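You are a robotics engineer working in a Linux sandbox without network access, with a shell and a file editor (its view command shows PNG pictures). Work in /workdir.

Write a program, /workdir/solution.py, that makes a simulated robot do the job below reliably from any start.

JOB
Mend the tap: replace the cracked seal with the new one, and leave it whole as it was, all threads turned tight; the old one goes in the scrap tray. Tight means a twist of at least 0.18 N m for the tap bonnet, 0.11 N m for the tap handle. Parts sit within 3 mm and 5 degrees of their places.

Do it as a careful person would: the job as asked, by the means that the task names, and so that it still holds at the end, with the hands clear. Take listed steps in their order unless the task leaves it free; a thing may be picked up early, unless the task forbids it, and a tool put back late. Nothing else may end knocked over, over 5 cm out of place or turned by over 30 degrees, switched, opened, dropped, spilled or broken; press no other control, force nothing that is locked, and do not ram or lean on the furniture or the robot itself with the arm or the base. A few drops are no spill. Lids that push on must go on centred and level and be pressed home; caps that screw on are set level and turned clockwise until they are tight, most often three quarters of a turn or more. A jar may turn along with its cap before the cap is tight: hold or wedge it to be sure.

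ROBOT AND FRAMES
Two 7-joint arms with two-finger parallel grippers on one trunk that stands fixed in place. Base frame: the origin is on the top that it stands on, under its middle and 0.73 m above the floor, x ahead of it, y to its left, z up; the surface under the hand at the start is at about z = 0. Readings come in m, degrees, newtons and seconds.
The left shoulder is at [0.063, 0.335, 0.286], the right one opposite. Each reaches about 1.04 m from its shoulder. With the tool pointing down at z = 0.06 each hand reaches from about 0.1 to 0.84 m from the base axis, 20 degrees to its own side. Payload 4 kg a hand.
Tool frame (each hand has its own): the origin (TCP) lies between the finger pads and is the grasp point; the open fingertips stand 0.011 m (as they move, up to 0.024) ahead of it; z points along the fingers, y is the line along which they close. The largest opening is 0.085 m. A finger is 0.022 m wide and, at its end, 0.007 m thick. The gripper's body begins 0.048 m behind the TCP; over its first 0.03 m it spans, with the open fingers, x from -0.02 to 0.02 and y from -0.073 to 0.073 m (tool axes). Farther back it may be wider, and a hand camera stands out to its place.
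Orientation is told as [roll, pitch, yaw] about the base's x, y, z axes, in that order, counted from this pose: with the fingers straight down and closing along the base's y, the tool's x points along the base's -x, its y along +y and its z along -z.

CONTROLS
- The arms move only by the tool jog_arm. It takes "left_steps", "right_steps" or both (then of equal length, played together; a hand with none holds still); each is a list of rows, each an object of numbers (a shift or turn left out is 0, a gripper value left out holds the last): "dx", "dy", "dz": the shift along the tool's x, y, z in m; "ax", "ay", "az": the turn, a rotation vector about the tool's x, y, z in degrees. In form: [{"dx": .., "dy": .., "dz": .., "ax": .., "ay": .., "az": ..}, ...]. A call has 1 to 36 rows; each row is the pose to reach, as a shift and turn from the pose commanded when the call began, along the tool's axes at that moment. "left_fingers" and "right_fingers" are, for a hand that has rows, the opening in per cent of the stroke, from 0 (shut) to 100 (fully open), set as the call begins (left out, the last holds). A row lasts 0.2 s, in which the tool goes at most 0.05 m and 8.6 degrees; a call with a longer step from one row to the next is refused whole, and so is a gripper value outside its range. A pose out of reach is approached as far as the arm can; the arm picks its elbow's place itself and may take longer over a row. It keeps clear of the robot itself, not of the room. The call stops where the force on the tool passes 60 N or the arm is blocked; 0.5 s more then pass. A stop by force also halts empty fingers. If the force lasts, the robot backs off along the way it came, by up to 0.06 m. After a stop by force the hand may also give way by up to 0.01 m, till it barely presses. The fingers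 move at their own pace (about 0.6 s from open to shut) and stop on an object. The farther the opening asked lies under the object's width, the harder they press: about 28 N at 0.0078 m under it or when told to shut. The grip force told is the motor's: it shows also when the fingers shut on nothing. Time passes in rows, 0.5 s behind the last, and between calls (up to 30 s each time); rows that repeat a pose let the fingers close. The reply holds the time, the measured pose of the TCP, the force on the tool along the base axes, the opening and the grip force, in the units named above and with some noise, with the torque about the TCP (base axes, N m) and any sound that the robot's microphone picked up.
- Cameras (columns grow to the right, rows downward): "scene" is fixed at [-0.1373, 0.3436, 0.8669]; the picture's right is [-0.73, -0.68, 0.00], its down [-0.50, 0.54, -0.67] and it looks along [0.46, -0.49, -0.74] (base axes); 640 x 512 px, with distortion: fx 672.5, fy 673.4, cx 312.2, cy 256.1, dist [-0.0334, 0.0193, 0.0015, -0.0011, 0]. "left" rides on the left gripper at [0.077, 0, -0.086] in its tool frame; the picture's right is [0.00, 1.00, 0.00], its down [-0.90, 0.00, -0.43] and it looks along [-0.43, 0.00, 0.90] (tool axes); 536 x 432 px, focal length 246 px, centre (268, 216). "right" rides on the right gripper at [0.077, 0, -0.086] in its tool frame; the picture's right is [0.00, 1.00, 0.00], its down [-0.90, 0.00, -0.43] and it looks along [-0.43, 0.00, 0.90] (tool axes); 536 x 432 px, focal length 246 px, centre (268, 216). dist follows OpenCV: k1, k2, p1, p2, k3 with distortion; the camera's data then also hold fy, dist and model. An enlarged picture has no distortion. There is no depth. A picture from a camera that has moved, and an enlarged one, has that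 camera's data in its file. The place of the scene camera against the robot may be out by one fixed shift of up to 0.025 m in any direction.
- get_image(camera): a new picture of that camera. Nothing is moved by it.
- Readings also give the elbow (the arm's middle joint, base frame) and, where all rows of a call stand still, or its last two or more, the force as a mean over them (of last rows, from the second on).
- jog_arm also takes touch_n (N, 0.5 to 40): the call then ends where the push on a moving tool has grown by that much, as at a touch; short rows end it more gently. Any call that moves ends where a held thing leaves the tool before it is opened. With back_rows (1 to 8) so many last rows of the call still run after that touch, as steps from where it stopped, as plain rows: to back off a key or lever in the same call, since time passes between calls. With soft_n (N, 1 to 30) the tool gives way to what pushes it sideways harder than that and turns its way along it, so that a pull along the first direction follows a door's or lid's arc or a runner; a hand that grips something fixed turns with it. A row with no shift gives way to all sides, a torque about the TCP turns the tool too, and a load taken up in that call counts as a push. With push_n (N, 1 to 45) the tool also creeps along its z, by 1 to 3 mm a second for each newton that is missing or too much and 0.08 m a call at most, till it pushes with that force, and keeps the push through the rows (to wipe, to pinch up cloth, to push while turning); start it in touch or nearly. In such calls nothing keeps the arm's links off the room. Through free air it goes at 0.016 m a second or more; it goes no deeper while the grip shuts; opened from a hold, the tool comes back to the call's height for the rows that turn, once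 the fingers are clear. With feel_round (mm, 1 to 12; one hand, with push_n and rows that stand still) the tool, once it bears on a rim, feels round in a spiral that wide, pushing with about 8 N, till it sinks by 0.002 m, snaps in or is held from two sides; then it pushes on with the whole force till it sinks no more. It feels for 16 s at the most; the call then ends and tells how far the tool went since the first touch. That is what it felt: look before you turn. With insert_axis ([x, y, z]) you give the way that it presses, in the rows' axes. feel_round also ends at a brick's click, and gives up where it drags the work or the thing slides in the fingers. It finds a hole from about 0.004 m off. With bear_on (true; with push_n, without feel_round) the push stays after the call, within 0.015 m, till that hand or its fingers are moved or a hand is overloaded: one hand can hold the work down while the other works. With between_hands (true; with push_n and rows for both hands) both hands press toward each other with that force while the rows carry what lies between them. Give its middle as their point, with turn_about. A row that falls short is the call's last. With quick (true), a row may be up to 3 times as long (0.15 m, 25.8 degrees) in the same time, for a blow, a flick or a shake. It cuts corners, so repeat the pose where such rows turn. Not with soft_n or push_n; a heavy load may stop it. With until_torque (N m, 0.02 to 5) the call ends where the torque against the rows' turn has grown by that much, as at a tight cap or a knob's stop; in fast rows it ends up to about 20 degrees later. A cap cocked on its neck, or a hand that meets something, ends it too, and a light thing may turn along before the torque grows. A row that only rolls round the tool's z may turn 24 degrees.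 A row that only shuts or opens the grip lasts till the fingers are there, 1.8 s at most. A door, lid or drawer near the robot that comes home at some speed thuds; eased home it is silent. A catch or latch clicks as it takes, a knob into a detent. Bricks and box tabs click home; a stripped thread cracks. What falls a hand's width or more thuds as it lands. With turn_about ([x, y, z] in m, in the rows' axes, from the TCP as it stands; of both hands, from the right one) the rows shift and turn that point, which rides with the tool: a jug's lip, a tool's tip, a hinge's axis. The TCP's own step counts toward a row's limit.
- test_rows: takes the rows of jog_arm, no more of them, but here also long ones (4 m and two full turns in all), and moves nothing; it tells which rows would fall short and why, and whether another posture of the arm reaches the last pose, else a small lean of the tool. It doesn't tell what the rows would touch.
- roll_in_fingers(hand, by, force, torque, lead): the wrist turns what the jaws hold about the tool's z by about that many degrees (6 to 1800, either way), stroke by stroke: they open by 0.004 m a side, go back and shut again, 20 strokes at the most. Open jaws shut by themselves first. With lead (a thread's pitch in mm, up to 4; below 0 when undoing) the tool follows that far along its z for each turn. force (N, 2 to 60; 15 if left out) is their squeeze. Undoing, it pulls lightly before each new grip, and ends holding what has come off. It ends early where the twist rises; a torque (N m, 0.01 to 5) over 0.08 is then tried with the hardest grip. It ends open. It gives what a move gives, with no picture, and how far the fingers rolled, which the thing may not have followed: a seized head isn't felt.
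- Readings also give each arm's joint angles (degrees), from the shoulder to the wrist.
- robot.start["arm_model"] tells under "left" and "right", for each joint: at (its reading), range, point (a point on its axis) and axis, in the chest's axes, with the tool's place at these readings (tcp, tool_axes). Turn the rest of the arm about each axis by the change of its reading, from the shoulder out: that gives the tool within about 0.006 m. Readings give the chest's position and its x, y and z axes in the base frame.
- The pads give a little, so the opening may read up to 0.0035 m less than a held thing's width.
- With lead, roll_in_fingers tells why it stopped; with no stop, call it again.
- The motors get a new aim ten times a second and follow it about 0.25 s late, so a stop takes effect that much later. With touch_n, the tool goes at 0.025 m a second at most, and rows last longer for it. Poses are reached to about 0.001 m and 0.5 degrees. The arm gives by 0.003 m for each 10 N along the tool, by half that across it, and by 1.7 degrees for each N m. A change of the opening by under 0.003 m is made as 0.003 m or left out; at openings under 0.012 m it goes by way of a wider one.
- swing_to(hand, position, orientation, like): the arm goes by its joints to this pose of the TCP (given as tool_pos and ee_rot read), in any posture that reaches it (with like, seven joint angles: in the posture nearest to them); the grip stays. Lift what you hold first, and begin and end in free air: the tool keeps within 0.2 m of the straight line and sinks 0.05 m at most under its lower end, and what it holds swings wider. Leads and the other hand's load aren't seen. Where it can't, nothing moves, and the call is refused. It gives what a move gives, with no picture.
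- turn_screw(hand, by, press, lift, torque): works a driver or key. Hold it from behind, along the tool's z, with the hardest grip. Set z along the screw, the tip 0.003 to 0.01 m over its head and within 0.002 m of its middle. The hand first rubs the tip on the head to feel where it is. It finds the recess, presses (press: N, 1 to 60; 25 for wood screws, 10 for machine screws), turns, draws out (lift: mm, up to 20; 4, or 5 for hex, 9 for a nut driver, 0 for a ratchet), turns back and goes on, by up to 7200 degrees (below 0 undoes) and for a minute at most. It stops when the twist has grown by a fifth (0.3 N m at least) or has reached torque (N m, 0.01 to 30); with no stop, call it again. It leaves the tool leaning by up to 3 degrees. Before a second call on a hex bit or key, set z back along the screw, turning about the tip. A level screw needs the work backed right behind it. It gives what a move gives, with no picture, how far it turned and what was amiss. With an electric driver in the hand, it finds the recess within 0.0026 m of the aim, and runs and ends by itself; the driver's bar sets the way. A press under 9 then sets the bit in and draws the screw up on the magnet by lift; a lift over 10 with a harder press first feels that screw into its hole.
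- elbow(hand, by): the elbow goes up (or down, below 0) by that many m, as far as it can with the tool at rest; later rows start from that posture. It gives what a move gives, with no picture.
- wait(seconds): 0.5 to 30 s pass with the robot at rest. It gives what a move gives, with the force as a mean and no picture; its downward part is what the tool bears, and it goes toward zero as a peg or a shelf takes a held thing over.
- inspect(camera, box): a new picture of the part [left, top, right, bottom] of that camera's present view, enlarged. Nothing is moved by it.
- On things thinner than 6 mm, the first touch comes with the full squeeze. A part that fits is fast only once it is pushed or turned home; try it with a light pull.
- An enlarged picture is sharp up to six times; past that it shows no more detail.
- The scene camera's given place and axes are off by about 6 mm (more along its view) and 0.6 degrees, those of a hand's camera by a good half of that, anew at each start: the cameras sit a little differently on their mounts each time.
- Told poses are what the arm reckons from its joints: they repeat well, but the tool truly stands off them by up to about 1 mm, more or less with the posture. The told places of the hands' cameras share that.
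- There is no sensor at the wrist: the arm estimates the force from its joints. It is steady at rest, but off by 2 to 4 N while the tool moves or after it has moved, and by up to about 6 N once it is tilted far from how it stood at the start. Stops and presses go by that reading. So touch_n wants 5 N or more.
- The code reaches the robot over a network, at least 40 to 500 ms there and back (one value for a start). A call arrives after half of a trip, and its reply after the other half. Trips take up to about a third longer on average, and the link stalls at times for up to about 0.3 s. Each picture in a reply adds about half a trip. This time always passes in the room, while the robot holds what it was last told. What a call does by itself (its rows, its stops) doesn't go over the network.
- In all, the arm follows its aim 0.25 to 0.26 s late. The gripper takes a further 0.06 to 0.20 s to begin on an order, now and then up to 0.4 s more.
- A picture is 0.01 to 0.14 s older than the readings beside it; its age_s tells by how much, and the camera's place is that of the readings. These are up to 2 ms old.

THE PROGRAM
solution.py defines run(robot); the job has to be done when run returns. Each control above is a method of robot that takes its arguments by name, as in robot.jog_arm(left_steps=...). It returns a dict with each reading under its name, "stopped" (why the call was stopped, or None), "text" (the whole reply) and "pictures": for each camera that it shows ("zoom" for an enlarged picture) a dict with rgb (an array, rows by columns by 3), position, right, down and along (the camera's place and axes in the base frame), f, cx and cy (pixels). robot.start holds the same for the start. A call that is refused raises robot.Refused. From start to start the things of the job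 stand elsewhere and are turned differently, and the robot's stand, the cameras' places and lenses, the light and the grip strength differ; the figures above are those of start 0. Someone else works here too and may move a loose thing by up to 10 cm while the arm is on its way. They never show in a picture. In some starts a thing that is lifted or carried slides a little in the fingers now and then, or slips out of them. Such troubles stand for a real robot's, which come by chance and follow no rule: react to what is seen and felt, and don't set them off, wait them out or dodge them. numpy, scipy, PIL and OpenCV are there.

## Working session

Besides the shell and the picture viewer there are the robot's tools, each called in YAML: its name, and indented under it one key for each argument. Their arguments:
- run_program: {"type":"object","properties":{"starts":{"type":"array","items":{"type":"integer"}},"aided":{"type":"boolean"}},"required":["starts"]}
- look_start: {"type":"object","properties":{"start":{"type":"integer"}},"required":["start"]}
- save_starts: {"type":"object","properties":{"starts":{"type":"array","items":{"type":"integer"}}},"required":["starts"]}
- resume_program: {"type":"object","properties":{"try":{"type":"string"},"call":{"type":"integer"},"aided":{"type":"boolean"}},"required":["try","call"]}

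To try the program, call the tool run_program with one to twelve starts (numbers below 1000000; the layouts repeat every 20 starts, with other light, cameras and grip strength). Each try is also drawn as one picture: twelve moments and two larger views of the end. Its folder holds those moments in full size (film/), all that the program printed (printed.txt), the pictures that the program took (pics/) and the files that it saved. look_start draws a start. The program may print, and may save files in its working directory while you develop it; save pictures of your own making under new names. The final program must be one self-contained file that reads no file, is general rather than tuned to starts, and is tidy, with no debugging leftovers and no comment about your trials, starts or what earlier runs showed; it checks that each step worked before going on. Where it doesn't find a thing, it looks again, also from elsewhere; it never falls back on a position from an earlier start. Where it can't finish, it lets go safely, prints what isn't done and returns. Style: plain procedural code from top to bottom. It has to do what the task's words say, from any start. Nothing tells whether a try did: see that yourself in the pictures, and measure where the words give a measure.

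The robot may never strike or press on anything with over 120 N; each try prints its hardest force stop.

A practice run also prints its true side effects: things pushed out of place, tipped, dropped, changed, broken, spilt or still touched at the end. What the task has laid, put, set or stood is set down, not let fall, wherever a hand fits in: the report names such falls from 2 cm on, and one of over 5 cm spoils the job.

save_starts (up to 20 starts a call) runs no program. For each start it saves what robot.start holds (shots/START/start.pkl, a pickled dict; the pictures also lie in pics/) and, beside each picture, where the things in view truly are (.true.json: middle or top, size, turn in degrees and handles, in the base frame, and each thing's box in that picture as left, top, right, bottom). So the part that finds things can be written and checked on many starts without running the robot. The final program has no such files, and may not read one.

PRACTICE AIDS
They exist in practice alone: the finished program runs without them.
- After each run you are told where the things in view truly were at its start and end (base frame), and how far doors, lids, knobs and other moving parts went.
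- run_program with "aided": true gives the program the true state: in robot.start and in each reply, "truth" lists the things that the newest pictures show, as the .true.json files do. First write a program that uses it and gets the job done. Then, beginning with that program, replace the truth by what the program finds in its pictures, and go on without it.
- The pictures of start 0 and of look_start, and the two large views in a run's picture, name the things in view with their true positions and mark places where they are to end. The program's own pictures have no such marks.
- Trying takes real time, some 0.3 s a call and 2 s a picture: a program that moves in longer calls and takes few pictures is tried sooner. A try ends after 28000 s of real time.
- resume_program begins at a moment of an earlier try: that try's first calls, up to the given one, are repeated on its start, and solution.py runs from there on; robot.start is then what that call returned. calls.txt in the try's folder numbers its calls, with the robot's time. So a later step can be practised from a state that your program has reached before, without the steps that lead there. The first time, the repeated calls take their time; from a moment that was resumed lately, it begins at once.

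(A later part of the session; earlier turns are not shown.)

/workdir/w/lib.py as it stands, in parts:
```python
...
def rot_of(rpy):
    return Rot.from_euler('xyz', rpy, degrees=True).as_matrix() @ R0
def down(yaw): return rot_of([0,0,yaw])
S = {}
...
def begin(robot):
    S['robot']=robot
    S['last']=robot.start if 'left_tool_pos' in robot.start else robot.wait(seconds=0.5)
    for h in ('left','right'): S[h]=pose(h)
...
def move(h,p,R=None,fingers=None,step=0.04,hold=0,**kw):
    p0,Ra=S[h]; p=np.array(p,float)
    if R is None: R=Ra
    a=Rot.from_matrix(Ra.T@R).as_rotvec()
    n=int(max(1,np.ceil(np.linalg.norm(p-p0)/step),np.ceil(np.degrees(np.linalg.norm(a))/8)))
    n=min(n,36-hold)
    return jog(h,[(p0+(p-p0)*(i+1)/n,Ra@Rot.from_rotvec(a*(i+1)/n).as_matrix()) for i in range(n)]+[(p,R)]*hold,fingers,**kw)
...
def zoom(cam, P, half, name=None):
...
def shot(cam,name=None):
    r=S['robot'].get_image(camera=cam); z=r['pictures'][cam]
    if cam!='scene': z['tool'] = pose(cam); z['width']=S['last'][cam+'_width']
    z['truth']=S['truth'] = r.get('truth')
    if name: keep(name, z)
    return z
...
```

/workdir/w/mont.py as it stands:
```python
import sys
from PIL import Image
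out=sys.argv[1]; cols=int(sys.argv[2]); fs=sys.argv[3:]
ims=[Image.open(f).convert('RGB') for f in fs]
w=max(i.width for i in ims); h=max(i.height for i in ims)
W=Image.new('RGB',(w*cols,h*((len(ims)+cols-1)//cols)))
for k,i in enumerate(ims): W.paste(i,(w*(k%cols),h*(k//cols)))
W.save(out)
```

```bash
cd /workdir; cat runs/012*/printed.txt | cut -c1-200 | head -16
```

```text
grip t 385.2 [0.337, -0.0105, 0.0845] [0.2, 0.2, -0.3] F [-3.1, 0.1, -0.4] Tz -0.11 w 0.0305 26.6 |  
   TRUE tap handle [0.318, 0.13, 0.18] -81.0 0 [0.14, 0.219]
insert t 395.3 [0.3211, 0.1301, 0.1855] [0.1, 0.3, 180.0] F [-1.0, 0.1, 0.4] Tz -0.07 w 0.0305 26.1 | stopped in row 9 (left hand): the force on the tool changed by as much 
   TRUE tap handle [0.32, 0.13, 0.161] -81.0 0 [0.122, 0.201]
turn0 t 398.3 [0.3196, 0.1292, 0.1851] [-0.2, -0.2, -0.1] F [-2.7, -0.9, -0.4] Tz -0.25 w 0.0305 26.2 |  
   TRUE tap handle [0.32, 0.13, 0.16] 99.0 0 [0.121, 0.2]
turn4 t 433.2 [0.3207, 0.1291, 0.1828] [-0.2, -0.2, -0.3] F [1.0, -1.2, -0.2] Tz -0.06 w 0.0305 27.3 |  
   TRUE tap handle [0.32, 0.13, 0.158] 98.0 0 [0.118, 0.197]
turn8 t 467.8 [0.3206, 0.129, 0.1807] [-0.3, -0.3, -0.2] F [-0.3, -1.2, -1.4] Tz -0.24 w 0.0305 27.1 |  
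   TRUE tap handle [0.32, 0.13, 0.155] 98.0 0 [0.116, 0.195]
turn12 t 499.6 [0.3208, 0.1299, 0.1784] [0.1, -0.3, 176.0] F [-0.2, -0.1, -1.4] Tz -0.17 w 0.0305 27.7 | stopped in row 2 (left hand): the torque grew by the amount asked; the 
   TRUE tap handle [0.32, 0.13, 0.154] -74.0 0 [0.114, 0.193]
wait t 501.3 [0.3208, 0.1299, 0.1784] [0.1, -0.2, 176.0] F [0.5, -0.5, -1.5] Tz -0.14 w 0.0305 28.0 |  
open t 502.2 [0.3207, 0.1299, 0.1784] [0.1, -0.3, 176.0] F [-1.4, 0.4, -0.1] Tz 0.12 w 0.0465 0.0 |  
   TRUE tap handle [0.32, 0.13, 0.154] -74.0 0 [0.114, 0.193]
grip t 506.3 [0.3204, 0.1301, 0.179] [-0.3, -0.1, 90.0] F [1.3, 1.2, -1.4] Tz -0.24 w 0.0305 28.1 |  
```

```bash
cd /workdir; cp w/lib.py w/lib0.py; cat > w/e12.py <<'EOF'
import json
def row_to(h,p,R):
    p0,Ra=S[h]
    return dict(zip(['dx','dy','dz','ax','ay','az'], map(float, np.r_[Ra.T@(p-p0), Rot.from_matrix(Ra.T@R).as_rotvec(degrees=True)])))
def run(robot):
    begin(robot); things={}
    def add():
        for t in S['truth'] or []: things[t['name']]=t
    S['truth']=robot.start['truth']; add()
    for h,s in (('left',1),('right',-1)):
        move(h,[0.36,0.05+s*0.2,0.45],rot_of([0,25,0]))
    for h in ('left','right'):
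        shot(h,'survey_'+h); add()
    for h,s in (('left',1),('right',-1)):
        move(h,[0.33,s*0.33,0.42],down(0),fingers=0.05)
    T=np.array(things['tap bonnet']['centre'])*[1,1,0]
    move('right',T+[0,0,0.36],down(0)); move('right',T+[0,0,0.26],down(0),hold=2)
    shot('right','tap'); add(); zoom('right',T+[0,0,0.08],80,'tapz'); add()
    zoom('right',S['right'][0]+[0,0,-0.005],65,'fingers_right'); zoom('left',S['left'][0]+[0,0,-0.005],65,'fingers_left')
    json.dump(things,open('things.json','w'))
    out=open('reach.txt','w')
    h='right'
    for yaw in (45,0,-45,-90,-135,-179):
        t=robot.test_rows(right_steps=[row_to(h,T+[0,0,0.26],down(yaw)),row_to(h,T+[0,0,0.105],down(yaw))])['text']
        print(yaw,t,file=out)
    out.close()
EOF
cat w/lib.py w/e12.py > solution.py
```

```text
(no output)
```

run_program:
  starts: [2,8,9,14]
  aided: true

```text
start 2: the program ran to its end; ended at 23 s after 18 calls; force stops 0; side effects: none; picture: runs/013_start2/film.png
truly, at the start (base frame, m): new seal middle [0.249, 0.154, 0.006], turned -32.0 degrees; tap bonnet middle [0.12, -0.02, 0.089], turned -90.0 degrees; tap handle middle [0.12, -0.02, 0.154], turned -90.0 degrees; drip scrap top [0.18, -0.334, 0.004], turned -97.0 degrees; leaflet middle [0.383, -0.314, 0.133], turned -81.0 degrees; handle rest middle [0.182, -0.191, 0.017], turned -110.0 degrees; scrap tray middle [0.18, -0.334, 0.013], turned -97.0 degrees
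truly, at the end (base frame, m): new seal middle [0.249, 0.154, 0.006], turned -32.0 degrees; tap bonnet middle [0.12, -0.02, 0.089], turned -90.0 degrees; tap handle middle [0.12, -0.02, 0.154], turned -90.0 degrees; drip scrap top [0.18, -0.334, 0.004], turned -97.0 degrees; handle rest middle [0.182, -0.191, 0.017], turned -110.0 degrees; tap spares carton middle [0.41, 0.4, 0.028], turned -98.0 degrees; scrap tray middle [0.18, -0.334, 0.013], turned -97.0 degrees; leaflet middle [0.383, -0.314, 0.133], turned -81.0 degrees

start 8: the program ran to its end; ended at 16 s after 18 calls; force stops 0; side effects: none; picture: runs/013_start8/film.png
truly, at the start (base frame, m): new seal middle [0.065, 0.219, 0.006], turned -16.0 degrees; tap bonnet middle [0.17, 0.03, 0.089], turned -90.0 degrees; tap handle middle [0.17, 0.03, 0.154], turned -90.0 degrees; leaflet middle [0.419, -0.318, 0.133], turned -99.0 degrees; handle rest middle [0.227, -0.122, 0.017], turned -75.0 degrees
truly, at the end (base frame, m): new seal middle [0.065, 0.219, 0.006], turned -16.0 degrees; tap bonnet middle [0.17, 0.03, 0.089], turned -90.0 degrees; tap handle middle [0.17, 0.03, 0.154], turned -90.0 degrees; drip scrap top [0.077, -0.181, 0.004], turned -119.0 degrees; handle rest middle [0.227, -0.122, 0.017], turned -75.0 degrees; scrap tray middle [0.077, -0.181, 0.013], turned -119.0 degrees; tap spares carton middle [0.46, 0.45, 0.028], turned -98.0 degrees

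start 9: the program ran to its end; ended at 17 s after 18 calls; force stops 0; side effects: none; picture: runs/013_start9/film.png
truly, at the start (base frame, m): new seal middle [0.047, 0.095, 0.006], turned 36.0 degrees; tap bonnet middle [0.17, 0.08, 0.089], turned -90.0 degrees; tap handle middle [0.17, 0.08, 0.154], turned -90.0 degrees; drip scrap top [0.19, -0.242, 0.004], turned -66.0 degrees; leaflet middle [0.409, -0.267, 0.133], turned -88.0 degrees; handle rest middle [0.234, -0.048, 0.017], turned -92.0 degrees; scrap tray middle [0.19, -0.242, 0.013], turned -66.0 degrees
truly, at the end (base frame, m): new seal middle [0.047, 0.095, 0.006], turned 36.0 degrees; tap bonnet middle [0.17, 0.08, 0.089], turned -90.0 degrees; tap handle middle [0.17, 0.08, 0.154], turned -90.0 degrees; drip scrap top [0.19, -0.242, 0.004], turned -66.0 degrees; handle rest middle [0.234, -0.048, 0.017], turned -92.0 degrees; scrap tray middle [0.19, -0.242, 0.013], turned -66.0 degrees; tap spares carton middle [0.46, 0.5, 0.028], turned -98.0 degrees

start 14: the program ran to its end; ended at 17 s after 18 calls; force stops 0; side effects: none; picture: runs/013_start14/film.png
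truly, at the start (base frame, m): new seal middle [0.311, 0.221, 0.006], turned -112.0 degrees; tap bonnet middle [0.17, 0.18, 0.089], turned -90.0 degrees; tap handle middle [0.17, 0.18, 0.154], turned -90.0 degrees; drip scrap top [0.189, -0.107, 0.004], turned -72.0 degrees; leaflet middle [0.481, -0.196, 0.133], turned -87.0 degrees
truly, at the end (base frame, m): new seal middle [0.311, 0.221, 0.006], turned -112.0 degrees; tap bonnet middle [0.17, 0.18, 0.089], turned -90.0 degrees; tap handle middle [0.17, 0.18, 0.154], turned -90.0 degrees; drip scrap top [0.189, -0.107, 0.004], turned -72.0 degrees; handle rest middle [0.153, 0.052, 0.017], turned -115.0 degrees; scrap tray middle [0.189, -0.107, 0.013], turned -72.0 degrees
```

```bash
cd /workdir; ls runs; tail -n 20 runs/01[3-9]*/reach.txt | cut -c1-400
```

```text
002_start0
003_start0
004_start0
005_start0
006_start0
007_start0
008_start0
009_start0
010_start0
011_start0
012_start0
013_start14
013_start2
013_start8
013_start9
==> runs/013_start14/reach.txt <==
45 every row is in reach
0 every row is in reach
-45 right hand would fall short: row 1, 2 (row 1: the arm would meet the other arm; short by 0.0 m and 43.0 degrees; another posture of the arm reaches the last pose)
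-90 right hand would fall short: row 1, 2 (row 1: the arm would meet the other arm; short by 0.0 m and 88.0 degrees; another posture of the arm reaches the last pose)
-135 right hand would fall short: row 1, 2 (row 1: the arm would meet the other arm; short by 0.0 m and 132.0 degrees; another posture of the arm reaches the last pose)
-179 right hand would fall short: row 1, 2 (row 1: the arm would meet the other arm; short by 0.0 m and 176.0 degrees; another posture of the arm reaches the last pose)

==> runs/013_start2/reach.txt <==
45 every row is in reach
0 every row is in reach
-45 every row is in reach
-90 every row is in reach
-135 every row is in reach
-179 every row is in reach

==> runs/013_start8/reach.txt <==
45 every row is in reach
0 every row is in reach
-45 every row is in reach
-90 every row is in reach
-135 every row is in reach
-179 every row is in reach

==> runs/013_start9/reach.txt <==
45 every row is in reach
0 every row is in reach
-45 every row is in reach
-90 every row is in reach
-135 every row is in reach
-179 every row is in reach
```

run_program:
  starts: [0,1,3,4,5,6,7,10]
  aided: true

```text
start 0: the program ran to its end; ended at 15 s after 18 calls; force stops 0; side effects: none; picture: runs/014_start0/film.png
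truly, at the start (base frame, m): new seal middle [0.259, 0.038, 0.006], turned -177.0 degrees; tap bonnet middle [0.32, 0.13, 0.089], turned -90.0 degrees; tap handle middle [0.32, 0.13, 0.154], turned -90.0 degrees; drip scrap top [0.244, -0.181, 0.004], turned -76.0 degrees; leaflet middle [0.535, -0.191, 0.133], turned -84.0 degrees; handle rest middle [0.338, -0.011, 0.017], turned -69.0 degrees; scrap tray middle [0.244, -0.181, 0.013], turned -76.0 degrees
truly, at the end (base frame, m): new seal middle [0.259, 0.038, 0.006], turned -177.0 degrees; tap bonnet middle [0.32, 0.13, 0.089], turned -90.0 degrees; tap handle middle [0.32, 0.13, 0.154], turned -90.0 degrees; drip scrap top [0.244, -0.181, 0.004], turned -76.0 degrees; handle rest middle [0.338, -0.011, 0.017], turned -69.0 degrees; scrap tray middle [0.244, -0.181, 0.013], turned -76.0 degrees; leaflet middle [0.535, -0.191, 0.133], turned -84.0 degrees

start 1: the program ran to its end; ended at 23 s after 18 calls; force stops 0; side effects: none; picture: runs/014_start1/film.png
truly, at the start (base frame, m): new seal middle [0.312, 0.233, 0.006], turned -60.0 degrees; tap bonnet middle [0.27, 0.13, 0.089], turned -90.0 degrees; tap handle middle [0.27, 0.13, 0.154], turned -90.0 degrees; drip scrap top [0.258, -0.204, 0.004], turned -56.0 degrees; leaflet middle [0.533, -0.205, 0.133], turned -101.0 degrees
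truly, at the end (base frame, m): new seal middle [0.312, 0.233, 0.006], turned -60.0 degrees; tap bonnet middle [0.27, 0.13, 0.089], turned -90.0 degrees; tap handle middle [0.27, 0.13, 0.154], turned -90.0 degrees; drip scrap top [0.258, -0.204, 0.004], turned -56.0 degrees; handle rest middle [0.189, 0.014, 0.017], turned -71.0 degrees; scrap tray middle [0.258, -0.204, 0.013], turned -56.0 degrees

start 3: the program ran to its end; ended at 17 s after 18 calls; force stops 0; side effects: none; picture: runs/014_start3/film.png
truly, at the start (base frame, m): new seal middle [0.355, 0.266, 0.006], turned 22.0 degrees; tap bonnet middle [0.32, 0.13, 0.089], turned -90.0 degrees; tap handle middle [0.32, 0.13, 0.154], turned -90.0 degrees; drip scrap top [0.354, -0.185, 0.004], turned -91.0 degrees; handle rest middle [0.329, -0.018, 0.017], turned -101.0 degrees; leaflet middle [0.536, -0.224, 0.133], turned -95.0 degrees
truly, at the end (base frame, m): new seal middle [0.355, 0.266, 0.006], turned 22.0 degrees; tap bonnet middle [0.32, 0.13, 0.089], turned -90.0 degrees; tap handle middle [0.32, 0.13, 0.154], turned -90.0 degrees; drip scrap top [0.354, -0.185, 0.004], turned -91.0 degrees; handle rest middle [0.329, -0.018, 0.017], turned -101.0 degrees; scrap tray middle [0.354, -0.185, 0.013], turned -91.0 degrees; leaflet middle [0.536, -0.224, 0.133], turned -95.0 degrees

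start 4: the program ran to its end; ended at 21 s after 18 calls; force stops 0; side effects: none; picture: runs/014_start4/film.png
truly, at the start (base frame, m): new seal middle [0.178, 0.309, 0.006], turned 58.0 degrees; tap bonnet middle [0.27, 0.08, 0.089], turned -90.0 degrees; tap handle middle [0.27, 0.08, 0.154], turned -90.0 degrees; leaflet middle [0.503, -0.262, 0.133], turned -99.0 degrees; handle rest middle [0.248, -0.087, 0.017], turned -94.0 degrees; scrap tray middle [0.234, -0.219, 0.013], turned -86.0 degrees; tap spares carton middle [0.56, 0.5, 0.028], turned -98.0 degrees
truly, at the end (base frame, m): new seal middle [0.178, 0.309, 0.006], turned 58.0 degrees; tap bonnet middle [0.27, 0.08, 0.089], turned -90.0 degrees; tap handle middle [0.27, 0.08, 0.154], turned -90.0 degrees; drip scrap top [0.234, -0.219, 0.004], turned -86.0 degrees; handle rest middle [0.248, -0.087, 0.017], turned -94.0 degrees; scrap tray middle [0.234, -0.219, 0.013], turned -86.0 degrees; leaflet middle [0.503, -0.262, 0.133], turned -99.0 degrees

start 5: the program ran to its end; ended at 18 s after 18 calls; force stops 0; side effects: none; picture: runs/014_start5/film.png
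truly, at the start (base frame, m): new seal middle [0.314, 0.225, 0.006], turned 98.0 degrees; tap bonnet middle [0.27, 0.03, 0.089], turned -90.0 degrees; tap handle middle [0.27, 0.03, 0.154], turned -90.0 degrees; drip scrap top [0.27, -0.26, 0.004], turned -102.0 degrees; leaflet middle [0.504, -0.353, 0.133], turned -94.0 degrees
truly, at the end (base frame, m): new seal middle [0.314, 0.225, 0.006], turned 98.0 degrees; tap bonnet middle [0.27, 0.03, 0.089], turned -90.0 degrees; tap handle middle [0.27, 0.03, 0.154], turned -90.0 degrees; drip scrap top [0.27, -0.26, 0.004], turned -102.0 degrees; handle rest middle [0.177, -0.115, 0.017], turned -101.0 degrees; scrap tray middle [0.27, -0.26, 0.013], turned -102.0 degrees

start 6: the program ran to its end; ended at 16 s after 18 calls; force stops 0; side effects: none; picture: runs/014_start6/film.png
truly, at the start (base frame, m): new seal middle [0.256, 0.282, 0.006], turned 162.0 degrees; tap bonnet middle [0.32, 0.08, 0.089], turned -90.0 degrees; tap handle middle [0.32, 0.08, 0.154], turned -90.0 degrees; drip scrap top [0.28, -0.257, 0.004], turned -82.0 degrees; leaflet middle [0.588, -0.209, 0.133], turned -91.0 degrees; handle rest middle [0.21, -0.053, 0.017], turned -53.0 degrees; scrap tray middle [0.28, -0.257, 0.013], turned -82.0 degrees
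truly, at the end (base frame, m): new seal middle [0.256, 0.282, 0.006], turned 162.0 degrees; tap bonnet middle [0.32, 0.08, 0.089], turned -90.0 degrees; tap handle middle [0.32, 0.08, 0.154], turned -90.0 degrees; drip scrap top [0.28, -0.257, 0.004], turned -82.0 degrees; handle rest middle [0.21, -0.053, 0.017], turned -53.0 degrees; scrap tray middle [0.28, -0.257, 0.013], turned -82.0 degrees; leaflet middle [0.588, -0.209, 0.133], turned -91.0 degrees

start 7: the program ran to its end; ended at 19 s after 18 calls; force stops 0; side effects: none; picture: runs/014_start7/film.png
truly, at the start (base frame, m): new seal middle [0.19, 0.024, 0.006], turned 89.0 degrees; tap bonnet middle [0.22, 0.13, 0.089], turned -90.0 degrees; tap handle middle [0.22, 0.13, 0.154], turned -90.0 degrees; drip scrap top [0.242, -0.185, 0.004], turned -63.0 degrees; leaflet middle [0.5, -0.232, 0.133], turned -93.0 degrees; handle rest middle [0.3, -0.019, 0.017], turned -110.0 degrees
truly, at the end (base frame, m): new seal middle [0.19, 0.024, 0.006], turned 89.0 degrees; tap bonnet middle [0.22, 0.13, 0.089], turned -90.0 degrees; tap handle middle [0.22, 0.13, 0.154], turned -90.0 degrees; drip scrap top [0.242, -0.185, 0.004], turned -63.0 degrees; handle rest middle [0.3, -0.019, 0.017], turned -110.0 degrees; scrap tray middle [0.242, -0.185, 0.013], turned -63.0 degrees

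start 10: the program ran to its end; ended at 22 s after 18 calls; force stops 0; side effects: none; picture: runs/014_start10/film.png
truly, at the start (base frame, m): new seal middle [0.353, 0.289, 0.006], turned -47.0 degrees; tap bonnet middle [0.27, 0.03, 0.089], turned -90.0 degrees; tap handle middle [0.27, 0.03, 0.154], turned -90.0 degrees; drip scrap top [0.282, -0.272, 0.004], turned -61.0 degrees; leaflet middle [0.502, -0.308, 0.133], turned -90.0 degrees; handle rest middle [0.243, -0.113, 0.017], turned -91.0 degrees; scrap tray middle [0.282, -0.272, 0.013], turned -61.0 degrees
truly, at the end (base frame, m): new seal middle [0.353, 0.289, 0.006], turned -47.0 degrees; tap bonnet middle [0.27, 0.03, 0.089], turned -90.0 degrees; tap handle middle [0.27, 0.03, 0.154], turned -90.0 degrees; drip scrap top [0.282, -0.272, 0.004], turned -61.0 degrees; handle rest middle [0.243, -0.113, 0.017], turned -91.0 degrees; scrap tray middle [0.282, -0.272, 0.013], turned -61.0 degrees; leaflet middle [0.502, -0.308, 0.133], turned -90.0 degrees
```

run_program:
  starts: [11,12,13,15,16,17,18,19]
  aided: true

```text
start 11: the program ran to its end; ended at 21 s after 18 calls; force stops 0; side effects: none; picture: runs/015_start11/film.png
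truly, at the start (base frame, m): new seal middle [0.153, 0.238, 0.006], turned 155.0 degrees; tap bonnet middle [0.27, 0.13, 0.089], turned -90.0 degrees; tap handle middle [0.27, 0.13, 0.154], turned -90.0 degrees; drip scrap top [0.226, -0.207, 0.004], turned -71.0 degrees; leaflet middle [0.521, -0.218, 0.133], turned -73.0 degrees; handle rest middle [0.251, -0.037, 0.017], turned -74.0 degrees; scrap tray middle [0.226, -0.207, 0.013], turned -71.0 degrees
truly, at the end (base frame, m): new seal middle [0.153, 0.238, 0.006], turned 155.0 degrees; tap bonnet middle [0.27, 0.13, 0.089], turned -90.0 degrees; tap handle middle [0.27, 0.13, 0.154], turned -90.0 degrees; drip scrap top [0.226, -0.207, 0.004], turned -71.0 degrees; handle rest middle [0.251, -0.037, 0.017], turned -74.0 degrees; scrap tray middle [0.226, -0.207, 0.013], turned -71.0 degrees

start 12: the program ran to its end; ended at 18 s after 18 calls; force stops 0; side effects: none; picture: runs/015_start12/film.png
truly, at the start (base frame, m): new seal middle [0.102, 0.173, 0.006], turned 116.0 degrees; tap bonnet middle [0.17, 0.13, 0.089], turned -90.0 degrees; tap handle middle [0.17, 0.13, 0.154], turned -90.0 degrees; drip scrap top [0.216, -0.16, 0.004], turned -123.0 degrees; leaflet middle [0.455, -0.241, 0.133], turned -82.0 degrees
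truly, at the end (base frame, m): new seal middle [0.102, 0.173, 0.006], turned 116.0 degrees; tap bonnet middle [0.17, 0.13, 0.089], turned -90.0 degrees; tap handle middle [0.17, 0.13, 0.154], turned -90.0 degrees; drip scrap top [0.216, -0.16, 0.004], turned -123.0 degrees; handle rest middle [0.105, 0.018, 0.017], turned -75.0 degrees; scrap tray middle [0.216, -0.16, 0.013], turned -123.0 degrees

start 13: the program ran to its end; ended at 23 s after 18 calls; force stops 0; side effects: none; picture: runs/015_start13/film.png
truly, at the start (base frame, m): new seal middle [0.243, 0.218, 0.006], turned -176.0 degrees; tap bonnet middle [0.27, 0.08, 0.089], turned -90.0 degrees; tap handle middle [0.27, 0.08, 0.154], turned -90.0 degrees; drip scrap top [0.245, -0.182, 0.004], turned -96.0 degrees; leaflet middle [0.496, -0.265, 0.133], turned -95.0 degrees; handle rest middle [0.204, -0.049, 0.017], turned -76.0 degrees
truly, at the end (base frame, m): new seal middle [0.243, 0.218, 0.006], turned -176.0 degrees; tap bonnet middle [0.27, 0.08, 0.089], turned -90.0 degrees; tap handle middle [0.27, 0.08, 0.154], turned -90.0 degrees; drip scrap top [0.245, -0.182, 0.004], turned -96.0 degrees; handle rest middle [0.204, -0.049, 0.017], turned -76.0 degrees; scrap tray middle [0.245, -0.182, 0.013], turned -96.0 degrees; leaflet middle [0.496, -0.265, 0.133], turned -95.0 degrees

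start 15: the program ran to its end; ended at 24 s after 18 calls; force stops 0; side effects: none; picture: runs/015_start15/film.png
truly, at the start (base frame, m): new seal middle [0.312, 0.2, 0.006], turned 49.0 degrees; tap bonnet middle [0.32, 0.08, 0.089], turned -90.0 degrees; tap handle middle [0.32, 0.08, 0.154], turned -90.0 degrees; drip scrap top [0.245, -0.197, 0.004], turned -86.0 degrees
truly, at the end (base frame, m): new seal middle [0.312, 0.2, 0.006], turned 49.0 degrees; tap bonnet middle [0.32, 0.08, 0.089], turned -90.0 degrees; tap handle middle [0.32, 0.08, 0.154], turned -90.0 degrees; drip scrap top [0.245, -0.197, 0.004], turned -86.0 degrees; handle rest middle [0.25, -0.041, 0.017], turned -77.0 degrees; scrap tray middle [0.245, -0.197, 0.013], turned -86.0 degrees

start 16: the program ran to its end; ended at 19 s after 18 calls; force stops 0; side effects: none; picture: runs/015_start16/film.png
truly, at the start (base frame, m): new seal middle [0.311, 0.286, 0.006], turned -171.0 degrees; tap bonnet middle [0.17, 0.13, 0.089], turned -90.0 degrees; tap handle middle [0.17, 0.13, 0.154], turned -90.0 degrees; drip scrap top [0.209, -0.21, 0.004], turned -111.0 degrees; tap spares carton middle [0.46, 0.55, 0.028], turned -98.0 degrees; leaflet middle [0.424, -0.154, 0.133], turned -94.0 degrees
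truly, at the end (base frame, m): new seal middle [0.311, 0.286, 0.006], turned -171.0 degrees; tap bonnet middle [0.17, 0.13, 0.089], turned -90.0 degrees; tap handle middle [0.17, 0.13, 0.154], turned -90.0 degrees; drip scrap top [0.209, -0.21, 0.004], turned -111.0 degrees; handle rest middle [0.149, -0.016, 0.017], turned -79.0 degrees; leaflet middle [0.424, -0.154, 0.133], turned -94.0 degrees; scrap tray middle [0.209, -0.21, 0.013], turned -111.0 degrees

start 17: the program ran to its end; ended at 20 s after 18 calls; force stops 0; side effects: none; picture: runs/015_start17/film.png
truly, at the start (base frame, m): new seal middle [0.138, 0.263, 0.006], turned 29.0 degrees; tap bonnet middle [0.22, 0.18, 0.089], turned -90.0 degrees; tap handle middle [0.22, 0.18, 0.154], turned -90.0 degrees; drip scrap top [0.246, -0.161, 0.004], turned -70.0 degrees; leaflet middle [0.479, -0.09, 0.133], turned -98.0 degrees; tap spares carton middle [0.51, 0.6, 0.028], turned -98.0 degrees; handle rest middle [0.241, 0.014, 0.017], turned -101.0 degrees
truly, at the end (base frame, m): new seal middle [0.138, 0.263, 0.006], turned 29.0 degrees; tap bonnet middle [0.22, 0.18, 0.089], turned -90.0 degrees; tap handle middle [0.22, 0.18, 0.154], turned -90.0 degrees; drip scrap top [0.246, -0.161, 0.004], turned -70.0 degrees; handle rest middle [0.241, 0.014, 0.017], turned -101.0 degrees; leaflet middle [0.479, -0.09, 0.133], turned -98.0 degrees; scrap tray middle [0.246, -0.161, 0.013], turned -70.0 degrees

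start 18: the program ran to its end; ended at 16 s after 18 calls; force stops 0; side effects: none; picture: runs/015_start18/film.png
truly, at the start (base frame, m): new seal middle [0.344, 0.264, 0.006], turned -58.0 degrees; tap bonnet middle [0.32, 0.08, 0.089], turned -90.0 degrees; tap handle middle [0.32, 0.08, 0.154], turned -90.0 degrees; drip scrap top [0.303, -0.243, 0.004], turned -125.0 degrees; scrap tray middle [0.303, -0.243, 0.013], turned -125.0 degrees; leaflet middle [0.59, -0.261, 0.133], turned -81.0 degrees; handle rest middle [0.204, 0.047, 0.017], turned -124.0 degrees
truly, at the end (base frame, m): new seal middle [0.344, 0.264, 0.006], turned -58.0 degrees; tap bonnet middle [0.32, 0.08, 0.089], turned -90.0 degrees; tap handle middle [0.32, 0.08, 0.154], turned -90.0 degrees; drip scrap top [0.303, -0.243, 0.004], turned -125.0 degrees; handle rest middle [0.204, 0.047, 0.017], turned -124.0 degrees; scrap tray middle [0.303, -0.243, 0.013], turned -125.0 degrees

start 19: the program ran to its end; ended at 22 s after 18 calls; force stops 0; side effects: none; picture: runs/015_start19/film.png
truly, at the start (base frame, m): new seal middle [0.168, 0.253, 0.006], turned 86.0 degrees; tap bonnet middle [0.22, 0.08, 0.089], turned -90.0 degrees; tap handle middle [0.22, 0.08, 0.154], turned -90.0 degrees; drip scrap top [0.252, -0.236, 0.004], turned -99.0 degrees
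truly, at the end (base frame, m): new seal middle [0.168, 0.253, 0.006], turned 86.0 degrees; tap bonnet middle [0.22, 0.08, 0.089], turned -90.0 degrees; tap handle middle [0.22, 0.08, 0.154], turned -90.0 degrees; drip scrap top [0.252, -0.236, 0.004], turned -99.0 degrees; handle rest middle [0.192, -0.054, 0.017], turned -52.0 degrees; scrap tray middle [0.252, -0.236, 0.013], turned -99.0 degrees
```

```bash
cd /workdir; ls -l --time-style=full-iso runs/015*/film.png runs/015*/things.json | cut -c30-; python3 - <<'EOF'
import json,glob,numpy as np
L=np.array([0.06,0.33]);R=np.array([0.06,-0.33])
for i in range(20):
    f=glob.glob(f'runs/01[345]_start{i}/things.json')[0]; T=json.load(open(f))
    s=f'{i:2d} '
    for n in ['tap bonnet','handle rest','scrap tray','new seal']:
        if n in T:
            c=np.array(T[n]['centre'][:2]); s+=f"{n.split()[1]} {c[0]:.2f},{c[1]:5.2f} L{np.linalg.norm(c-L):.2f} R{np.linalg.norm(c-R):.2f} | "
        else: s+=n+' ? | '
    print(s)
EOF
```

```text
969 1970-01-01 00:00:00.000000000 +0000 runs/015_start11/film.png
026 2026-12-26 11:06:03.572267029 +0000 runs/015_start11/things.json
744 1970-01-01 00:00:00.000000000 +0000 runs/015_start12/film.png
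025 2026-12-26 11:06:01.651935445 +0000 runs/015_start12/things.json
826 1970-01-01 00:00:00.000000000 +0000 runs/015_start13/film.png
027 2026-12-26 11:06:30.537591046 +0000 runs/015_start13/things.json
399 1970-01-01 00:00:00.000000000 +0000 runs/015_start15/film.png
022 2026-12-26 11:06:29.952454760 +0000 runs/015_start15/things.json
161 1970-01-01 00:00:00.000000000 +0000 runs/015_start16/film.png
192 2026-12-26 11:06:32.133384997 +0000 runs/015_start16/things.json
499 1970-01-01 00:00:00.000000000 +0000 runs/015_start17/film.png
188 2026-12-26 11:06:06.450881378 +0000 runs/015_start17/things.json
240 1970-01-01 00:00:00.000000000 +0000 runs/015_start18/film.png
027 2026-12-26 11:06:25.440894660 +0000 runs/015_start18/things.json
928 1970-01-01 00:00:00.000000000 +0000 runs/015_start19/film.png
026 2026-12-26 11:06:11.753195800 +0000 runs/015_start19/things.json
 0 bonnet 0.32, 0.13 L0.33 R0.53 | rest 0.34,-0.01 L0.44 R0.42 | tray 0.24,-0.18 L0.54 R0.24 | seal 0.26, 0.04 L0.35 R0.42 | 
 1 bonnet 0.27, 0.13 L0.29 R0.51 | rest 0.19, 0.01 L0.34 R0.37 | tray 0.26,-0.20 L0.57 R0.23 | seal 0.31, 0.23 L0.27 R0.62 | 
 2 bonnet 0.12,-0.02 L0.36 R0.32 | rest 0.18,-0.19 L0.54 R0.18 | tray 0.18,-0.33 L0.67 R0.12 | seal 0.25, 0.15 L0.26 R0.52 | 
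 3 bonnet 0.32, 0.13 L0.33 R0.53 | rest 0.33,-0.02 L0.44 R0.41 | tray 0.35,-0.18 L0.59 R0.33 | seal 0.35, 0.27 L0.30 R0.67 | 
 4 bonnet 0.27, 0.08 L0.33 R0.46 | rest 0.25,-0.09 L0.46 R0.31 | tray 0.23,-0.22 L0.58 R0.21 | seal 0.18, 0.31 L0.12 R0.65 | 
 5 bonnet 0.27, 0.03 L0.37 R0.42 | rest 0.18,-0.12 L0.46 R0.24 | tray 0.27,-0.26 L0.63 R0.22 | seal 0.31, 0.23 L0.27 R0.61 | 
 6 bonnet 0.32, 0.08 L0.36 R0.49 | rest 0.21,-0.05 L0.41 R0.32 | tray 0.28,-0.26 L0.63 R0.23 | seal 0.26, 0.28 L0.20 R0.64 | 
 7 bonnet 0.22, 0.13 L0.26 R0.49 | rest 0.30,-0.02 L0.42 R0.39 | tray 0.24,-0.18 L0.55 R0.23 | seal 0.19, 0.02 L0.33 R0.38 | 
 8 bonnet 0.17, 0.03 L0.32 R0.38 | rest 0.23,-0.12 L0.48 R0.27 | tray 0.08,-0.18 L0.51 R0.15 | seal 0.07, 0.22 L0.11 R0.55 | 
 9 bonnet 0.17, 0.08 L0.27 R0.42 | rest 0.23,-0.05 L0.42 R0.33 | tray 0.19,-0.24 L0.59 R0.16 | seal 0.05, 0.10 L0.24 R0.43 | 
10 bonnet 0.27, 0.03 L0.37 R0.42 | rest 0.24,-0.11 L0.48 R0.28 | tray 0.28,-0.27 L0.64 R0.23 | seal 0.35, 0.29 L0.30 R0.68 | 
11 bonnet 0.27, 0.13 L0.29 R0.51 | rest 0.25,-0.04 L0.41 R0.35 | tray 0.23,-0.21 L0.56 R0.21 | seal 0.15, 0.24 L0.13 R0.58 | 
12 bonnet 0.17, 0.13 L0.23 R0.47 | rest 0.10, 0.02 L0.32 R0.35 | tray 0.22,-0.16 L0.51 R0.23 | seal 0.10, 0.17 L0.16 R0.50 | 
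13 bonnet 0.27, 0.08 L0.33 R0.46 | rest 0.20,-0.05 L0.41 R0.32 | tray 0.24,-0.18 L0.54 R0.24 | seal 0.24, 0.22 L0.21 R0.58 | 
14 bonnet 0.17, 0.18 L0.19 R0.52 | rest 0.15, 0.05 L0.29 R0.39 | tray 0.19,-0.11 L0.46 R0.26 | seal 0.31, 0.22 L0.27 R0.61 | 
15 bonnet 0.32, 0.08 L0.36 R0.49 | rest 0.25,-0.04 L0.42 R0.35 | tray 0.24,-0.20 L0.56 R0.23 | seal 0.31, 0.20 L0.28 R0.59 | 
16 bonnet 0.17, 0.13 L0.23 R0.47 | rest 0.15,-0.02 L0.36 R0.33 | tray 0.21,-0.21 L0.56 R0.19 | seal 0.31, 0.29 L0.25 R0.67 | 
17 bonnet 0.22, 0.18 L0.22 R0.53 | rest 0.24, 0.01 L0.36 R0.39 | tray 0.25,-0.16 L0.53 R0.25 | seal 0.14, 0.26 L0.10 R0.60 | 
18 bonnet 0.32, 0.08 L0.36 R0.49 | rest 0.20, 0.05 L0.32 R0.40 | tray 0.30,-0.24 L0.62 R0.26 | seal 0.34, 0.26 L0.29 R0.66 | 
19 bonnet 0.22, 0.08 L0.30 R0.44 | rest 0.19,-0.05 L0.41 R0.31 | tray 0.25,-0.24 L0.60 R0.21 | seal 0.17, 0.25 L0.13 R0.59 | 
```

```bash
cd /workdir; mkdir -p data; for i in $(seq 0 19); do ln -sfn $PWD/$(ls -d runs/01[345]_start$i) data/s$i; done; cd data; python3 ../w/mont.py ../w/m.png 3 s2/survey_right.png s8/survey_right.png s12/survey_right.png s2/survey_left.png s8/survey_left.png s17/survey_left.png s2/tap.png s12/tapz.png s9/fingers_right.png; cat s17/reach.txt s12/reach.txt s16/reach.txt | cut -c1-150 | grep -v "in reach"
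```

```text
(no output)
```

View /workdir/w/m.png

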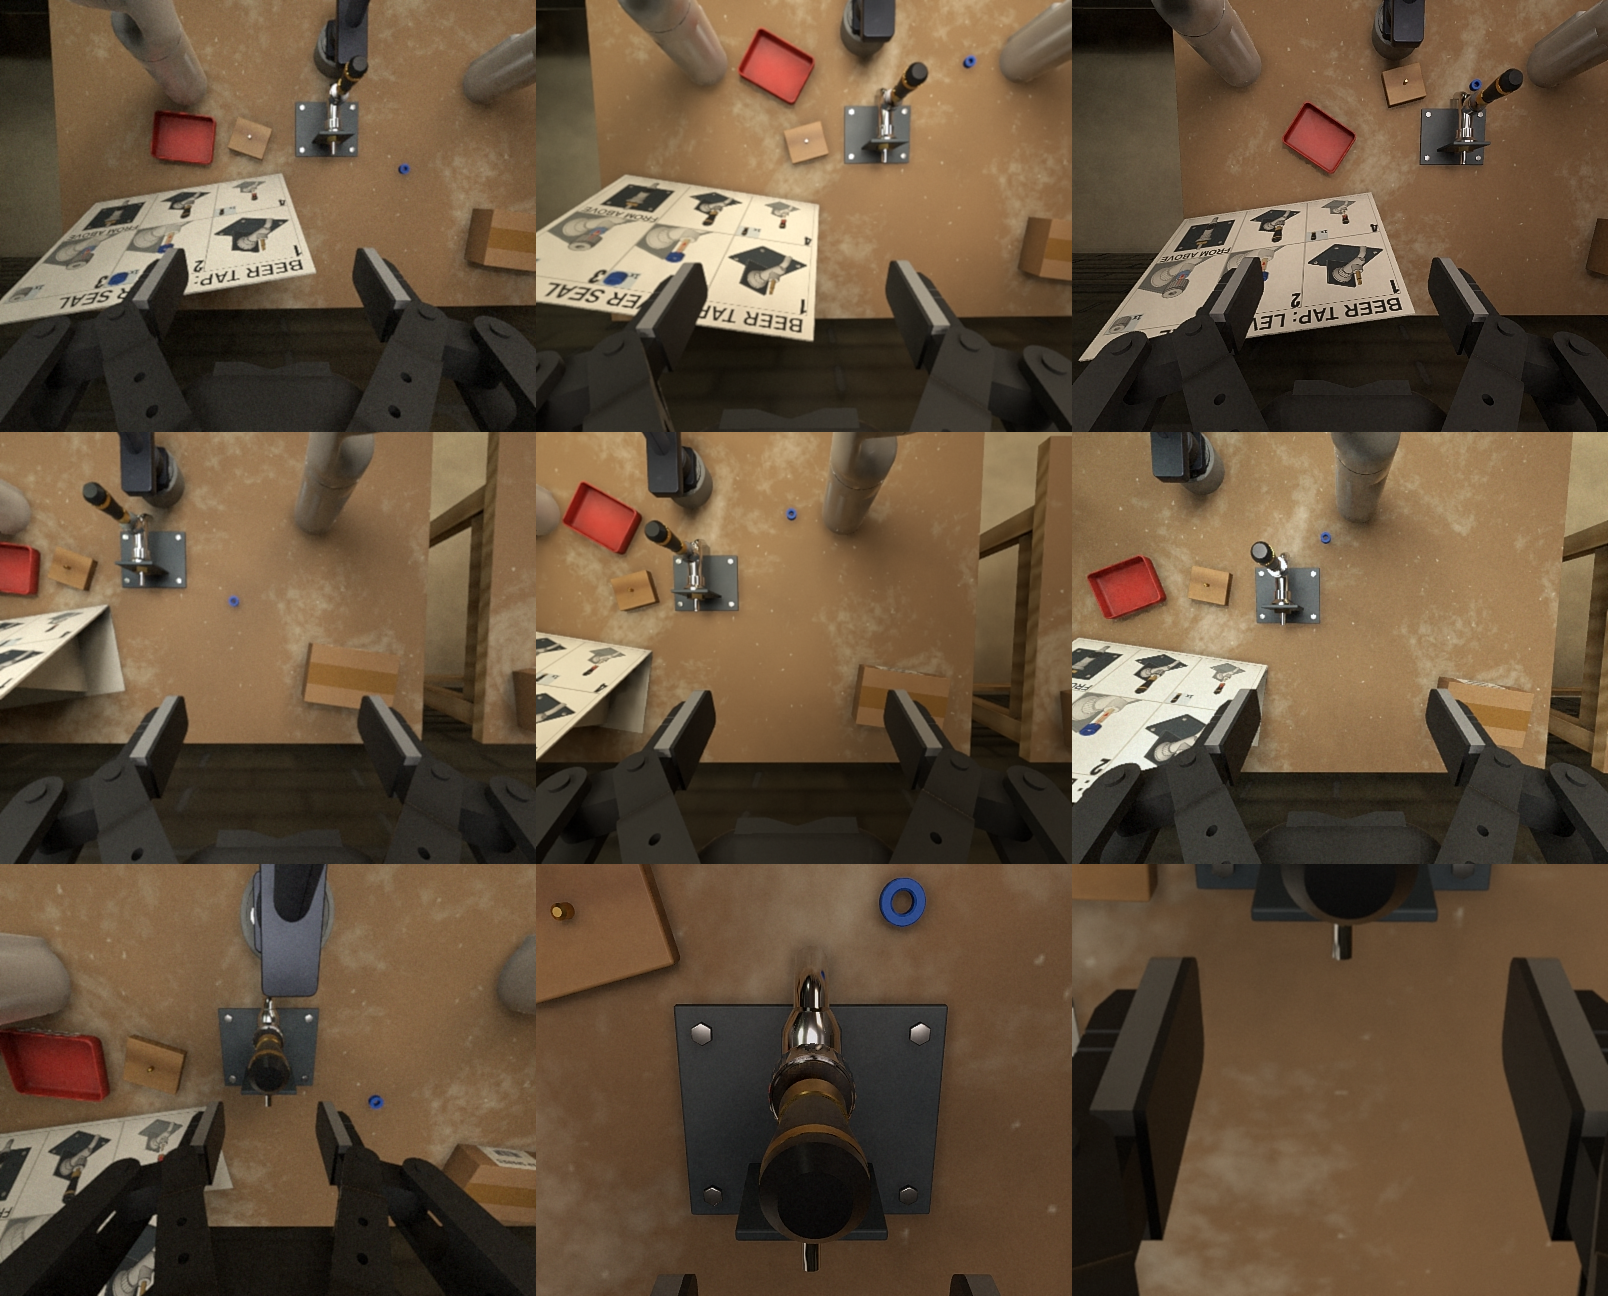

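```bash
cd /workdir; cat > w/geo.py <<'EOF'
import numpy as np, pickle, cv2, json
from PIL import Image, ImageDraw
def load(f): return pickle.load(open(f,'rb'))
def ray(p,u,v):
    d=p['along']+p['right']*(u-p['cx'])/p['f']+p['down']*(v-p['cy'])/p['f']; return d/np.linalg.norm(d)
def proj(p,P):
    d=np.asarray(P,float)-p['position']; z=d@p['along']
    return np.stack([p['cx']+p['f']*(d@p['right'])/z,p['cy']+p['f']*(d@p['down'])/z],-1)
def tri(obs):
    A=np.zeros((3,3));b=np.zeros(3)
    for p,u,v in obs:
        d=ray(p,u,v);M=np.eye(3)-np.outer(d,d);A+=M;b+=M@p['position']
    return np.linalg.solve(A,b)
def onz(p,u,v,z):
    d=ray(p,u,v); return p['position']+d*(z-p['position'][2])/d[2]
def box(lo,hi):
    c=np.array([[x,y,z] for x in (lo[0],hi[0]) for y in (lo[1],hi[1]) for z in (lo[2],hi[2])])
    return [c[[i,j]] for i in range(8) for j in range(i+1,8) if bin(i^j).count('1')==1]
def circ(c,r,n=60):
    a=np.linspace(0,2*np.pi,n); return np.array(c)+np.stack([r*np.cos(a),r*np.sin(a),0*a],1)
def draw(p,curves,crop=None,scale=2,gain=1.0):
    im=np.clip(p['rgb']*gain,0,255).astype(np.uint8); H,W=im.shape[:2]
    x0,y0,x1,y1=crop or (0,0,W,H)
    im=cv2.resize(im[y0:y1,x0:x1],None,fx=scale,fy=scale,interpolation=cv2.INTER_CUBIC)
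    for c in curves:
        q=(proj(p,c)-[x0,y0])*scale-0.5
        cv2.polylines(im,[np.round(q*16).astype(np.int32)],False,(0,255,0),1,cv2.LINE_AA,4)
    return im
def sheet(ims,cols,out='/workdir/w/m.png'):
    h=max(i.shape[0] for i in ims);w=max(i.shape[1] for i in ims)
    W=np.zeros((h*((len(ims)+cols-1)//cols),w*cols,3),np.uint8)
    for k,i in enumerate(ims): W[h*(k//cols):h*(k//cols)+i.shape[0],w*(k%cols):w*(k%cols)+i.shape[1]]=i
    Image.fromarray(W).save(out)
EOF
cd w; python3 - <<'EOF'
from geo import *
a=load('../data/s2/tap.pkl'); b=load('../data/s8/survey_right.pkl'); c=load('../data/s8/survey_left.pkl')
print(tri([(a,262,131),(b,853-536,40),(c,650-536,493-432)]),tri([(a,319,131),(b,892-536,40),(c,686-536,493-432)]))
cur=box([-0.09,-0.025,0.10],[0.075,0.025,0.125])+[circ([0,0,0],0.05),circ([0,0,0.04],0.05)]+[circ([0,0,z],0.018) for z in (0.13,0.2,0.3,0.4,0.5)]
ims=[]
for i in (2,4,6,8,9,3):
    p=load(f'../shots/{i}/start.pkl')['pictures']['scene']
    u,v=proj(p,[0,0,0.12]).astype(int); u=np.clip(u,110,530); v=np.clip(v,130,412)
    ims.append(draw(p,cur,(u-110,v-130,u+110,v+100),2,1.6))
sheet(ims,3)
EOF
```

```text
[ 0.0676214  -0.03498668  0.09165638] [0.06789602 0.02810803 0.09244832]
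```

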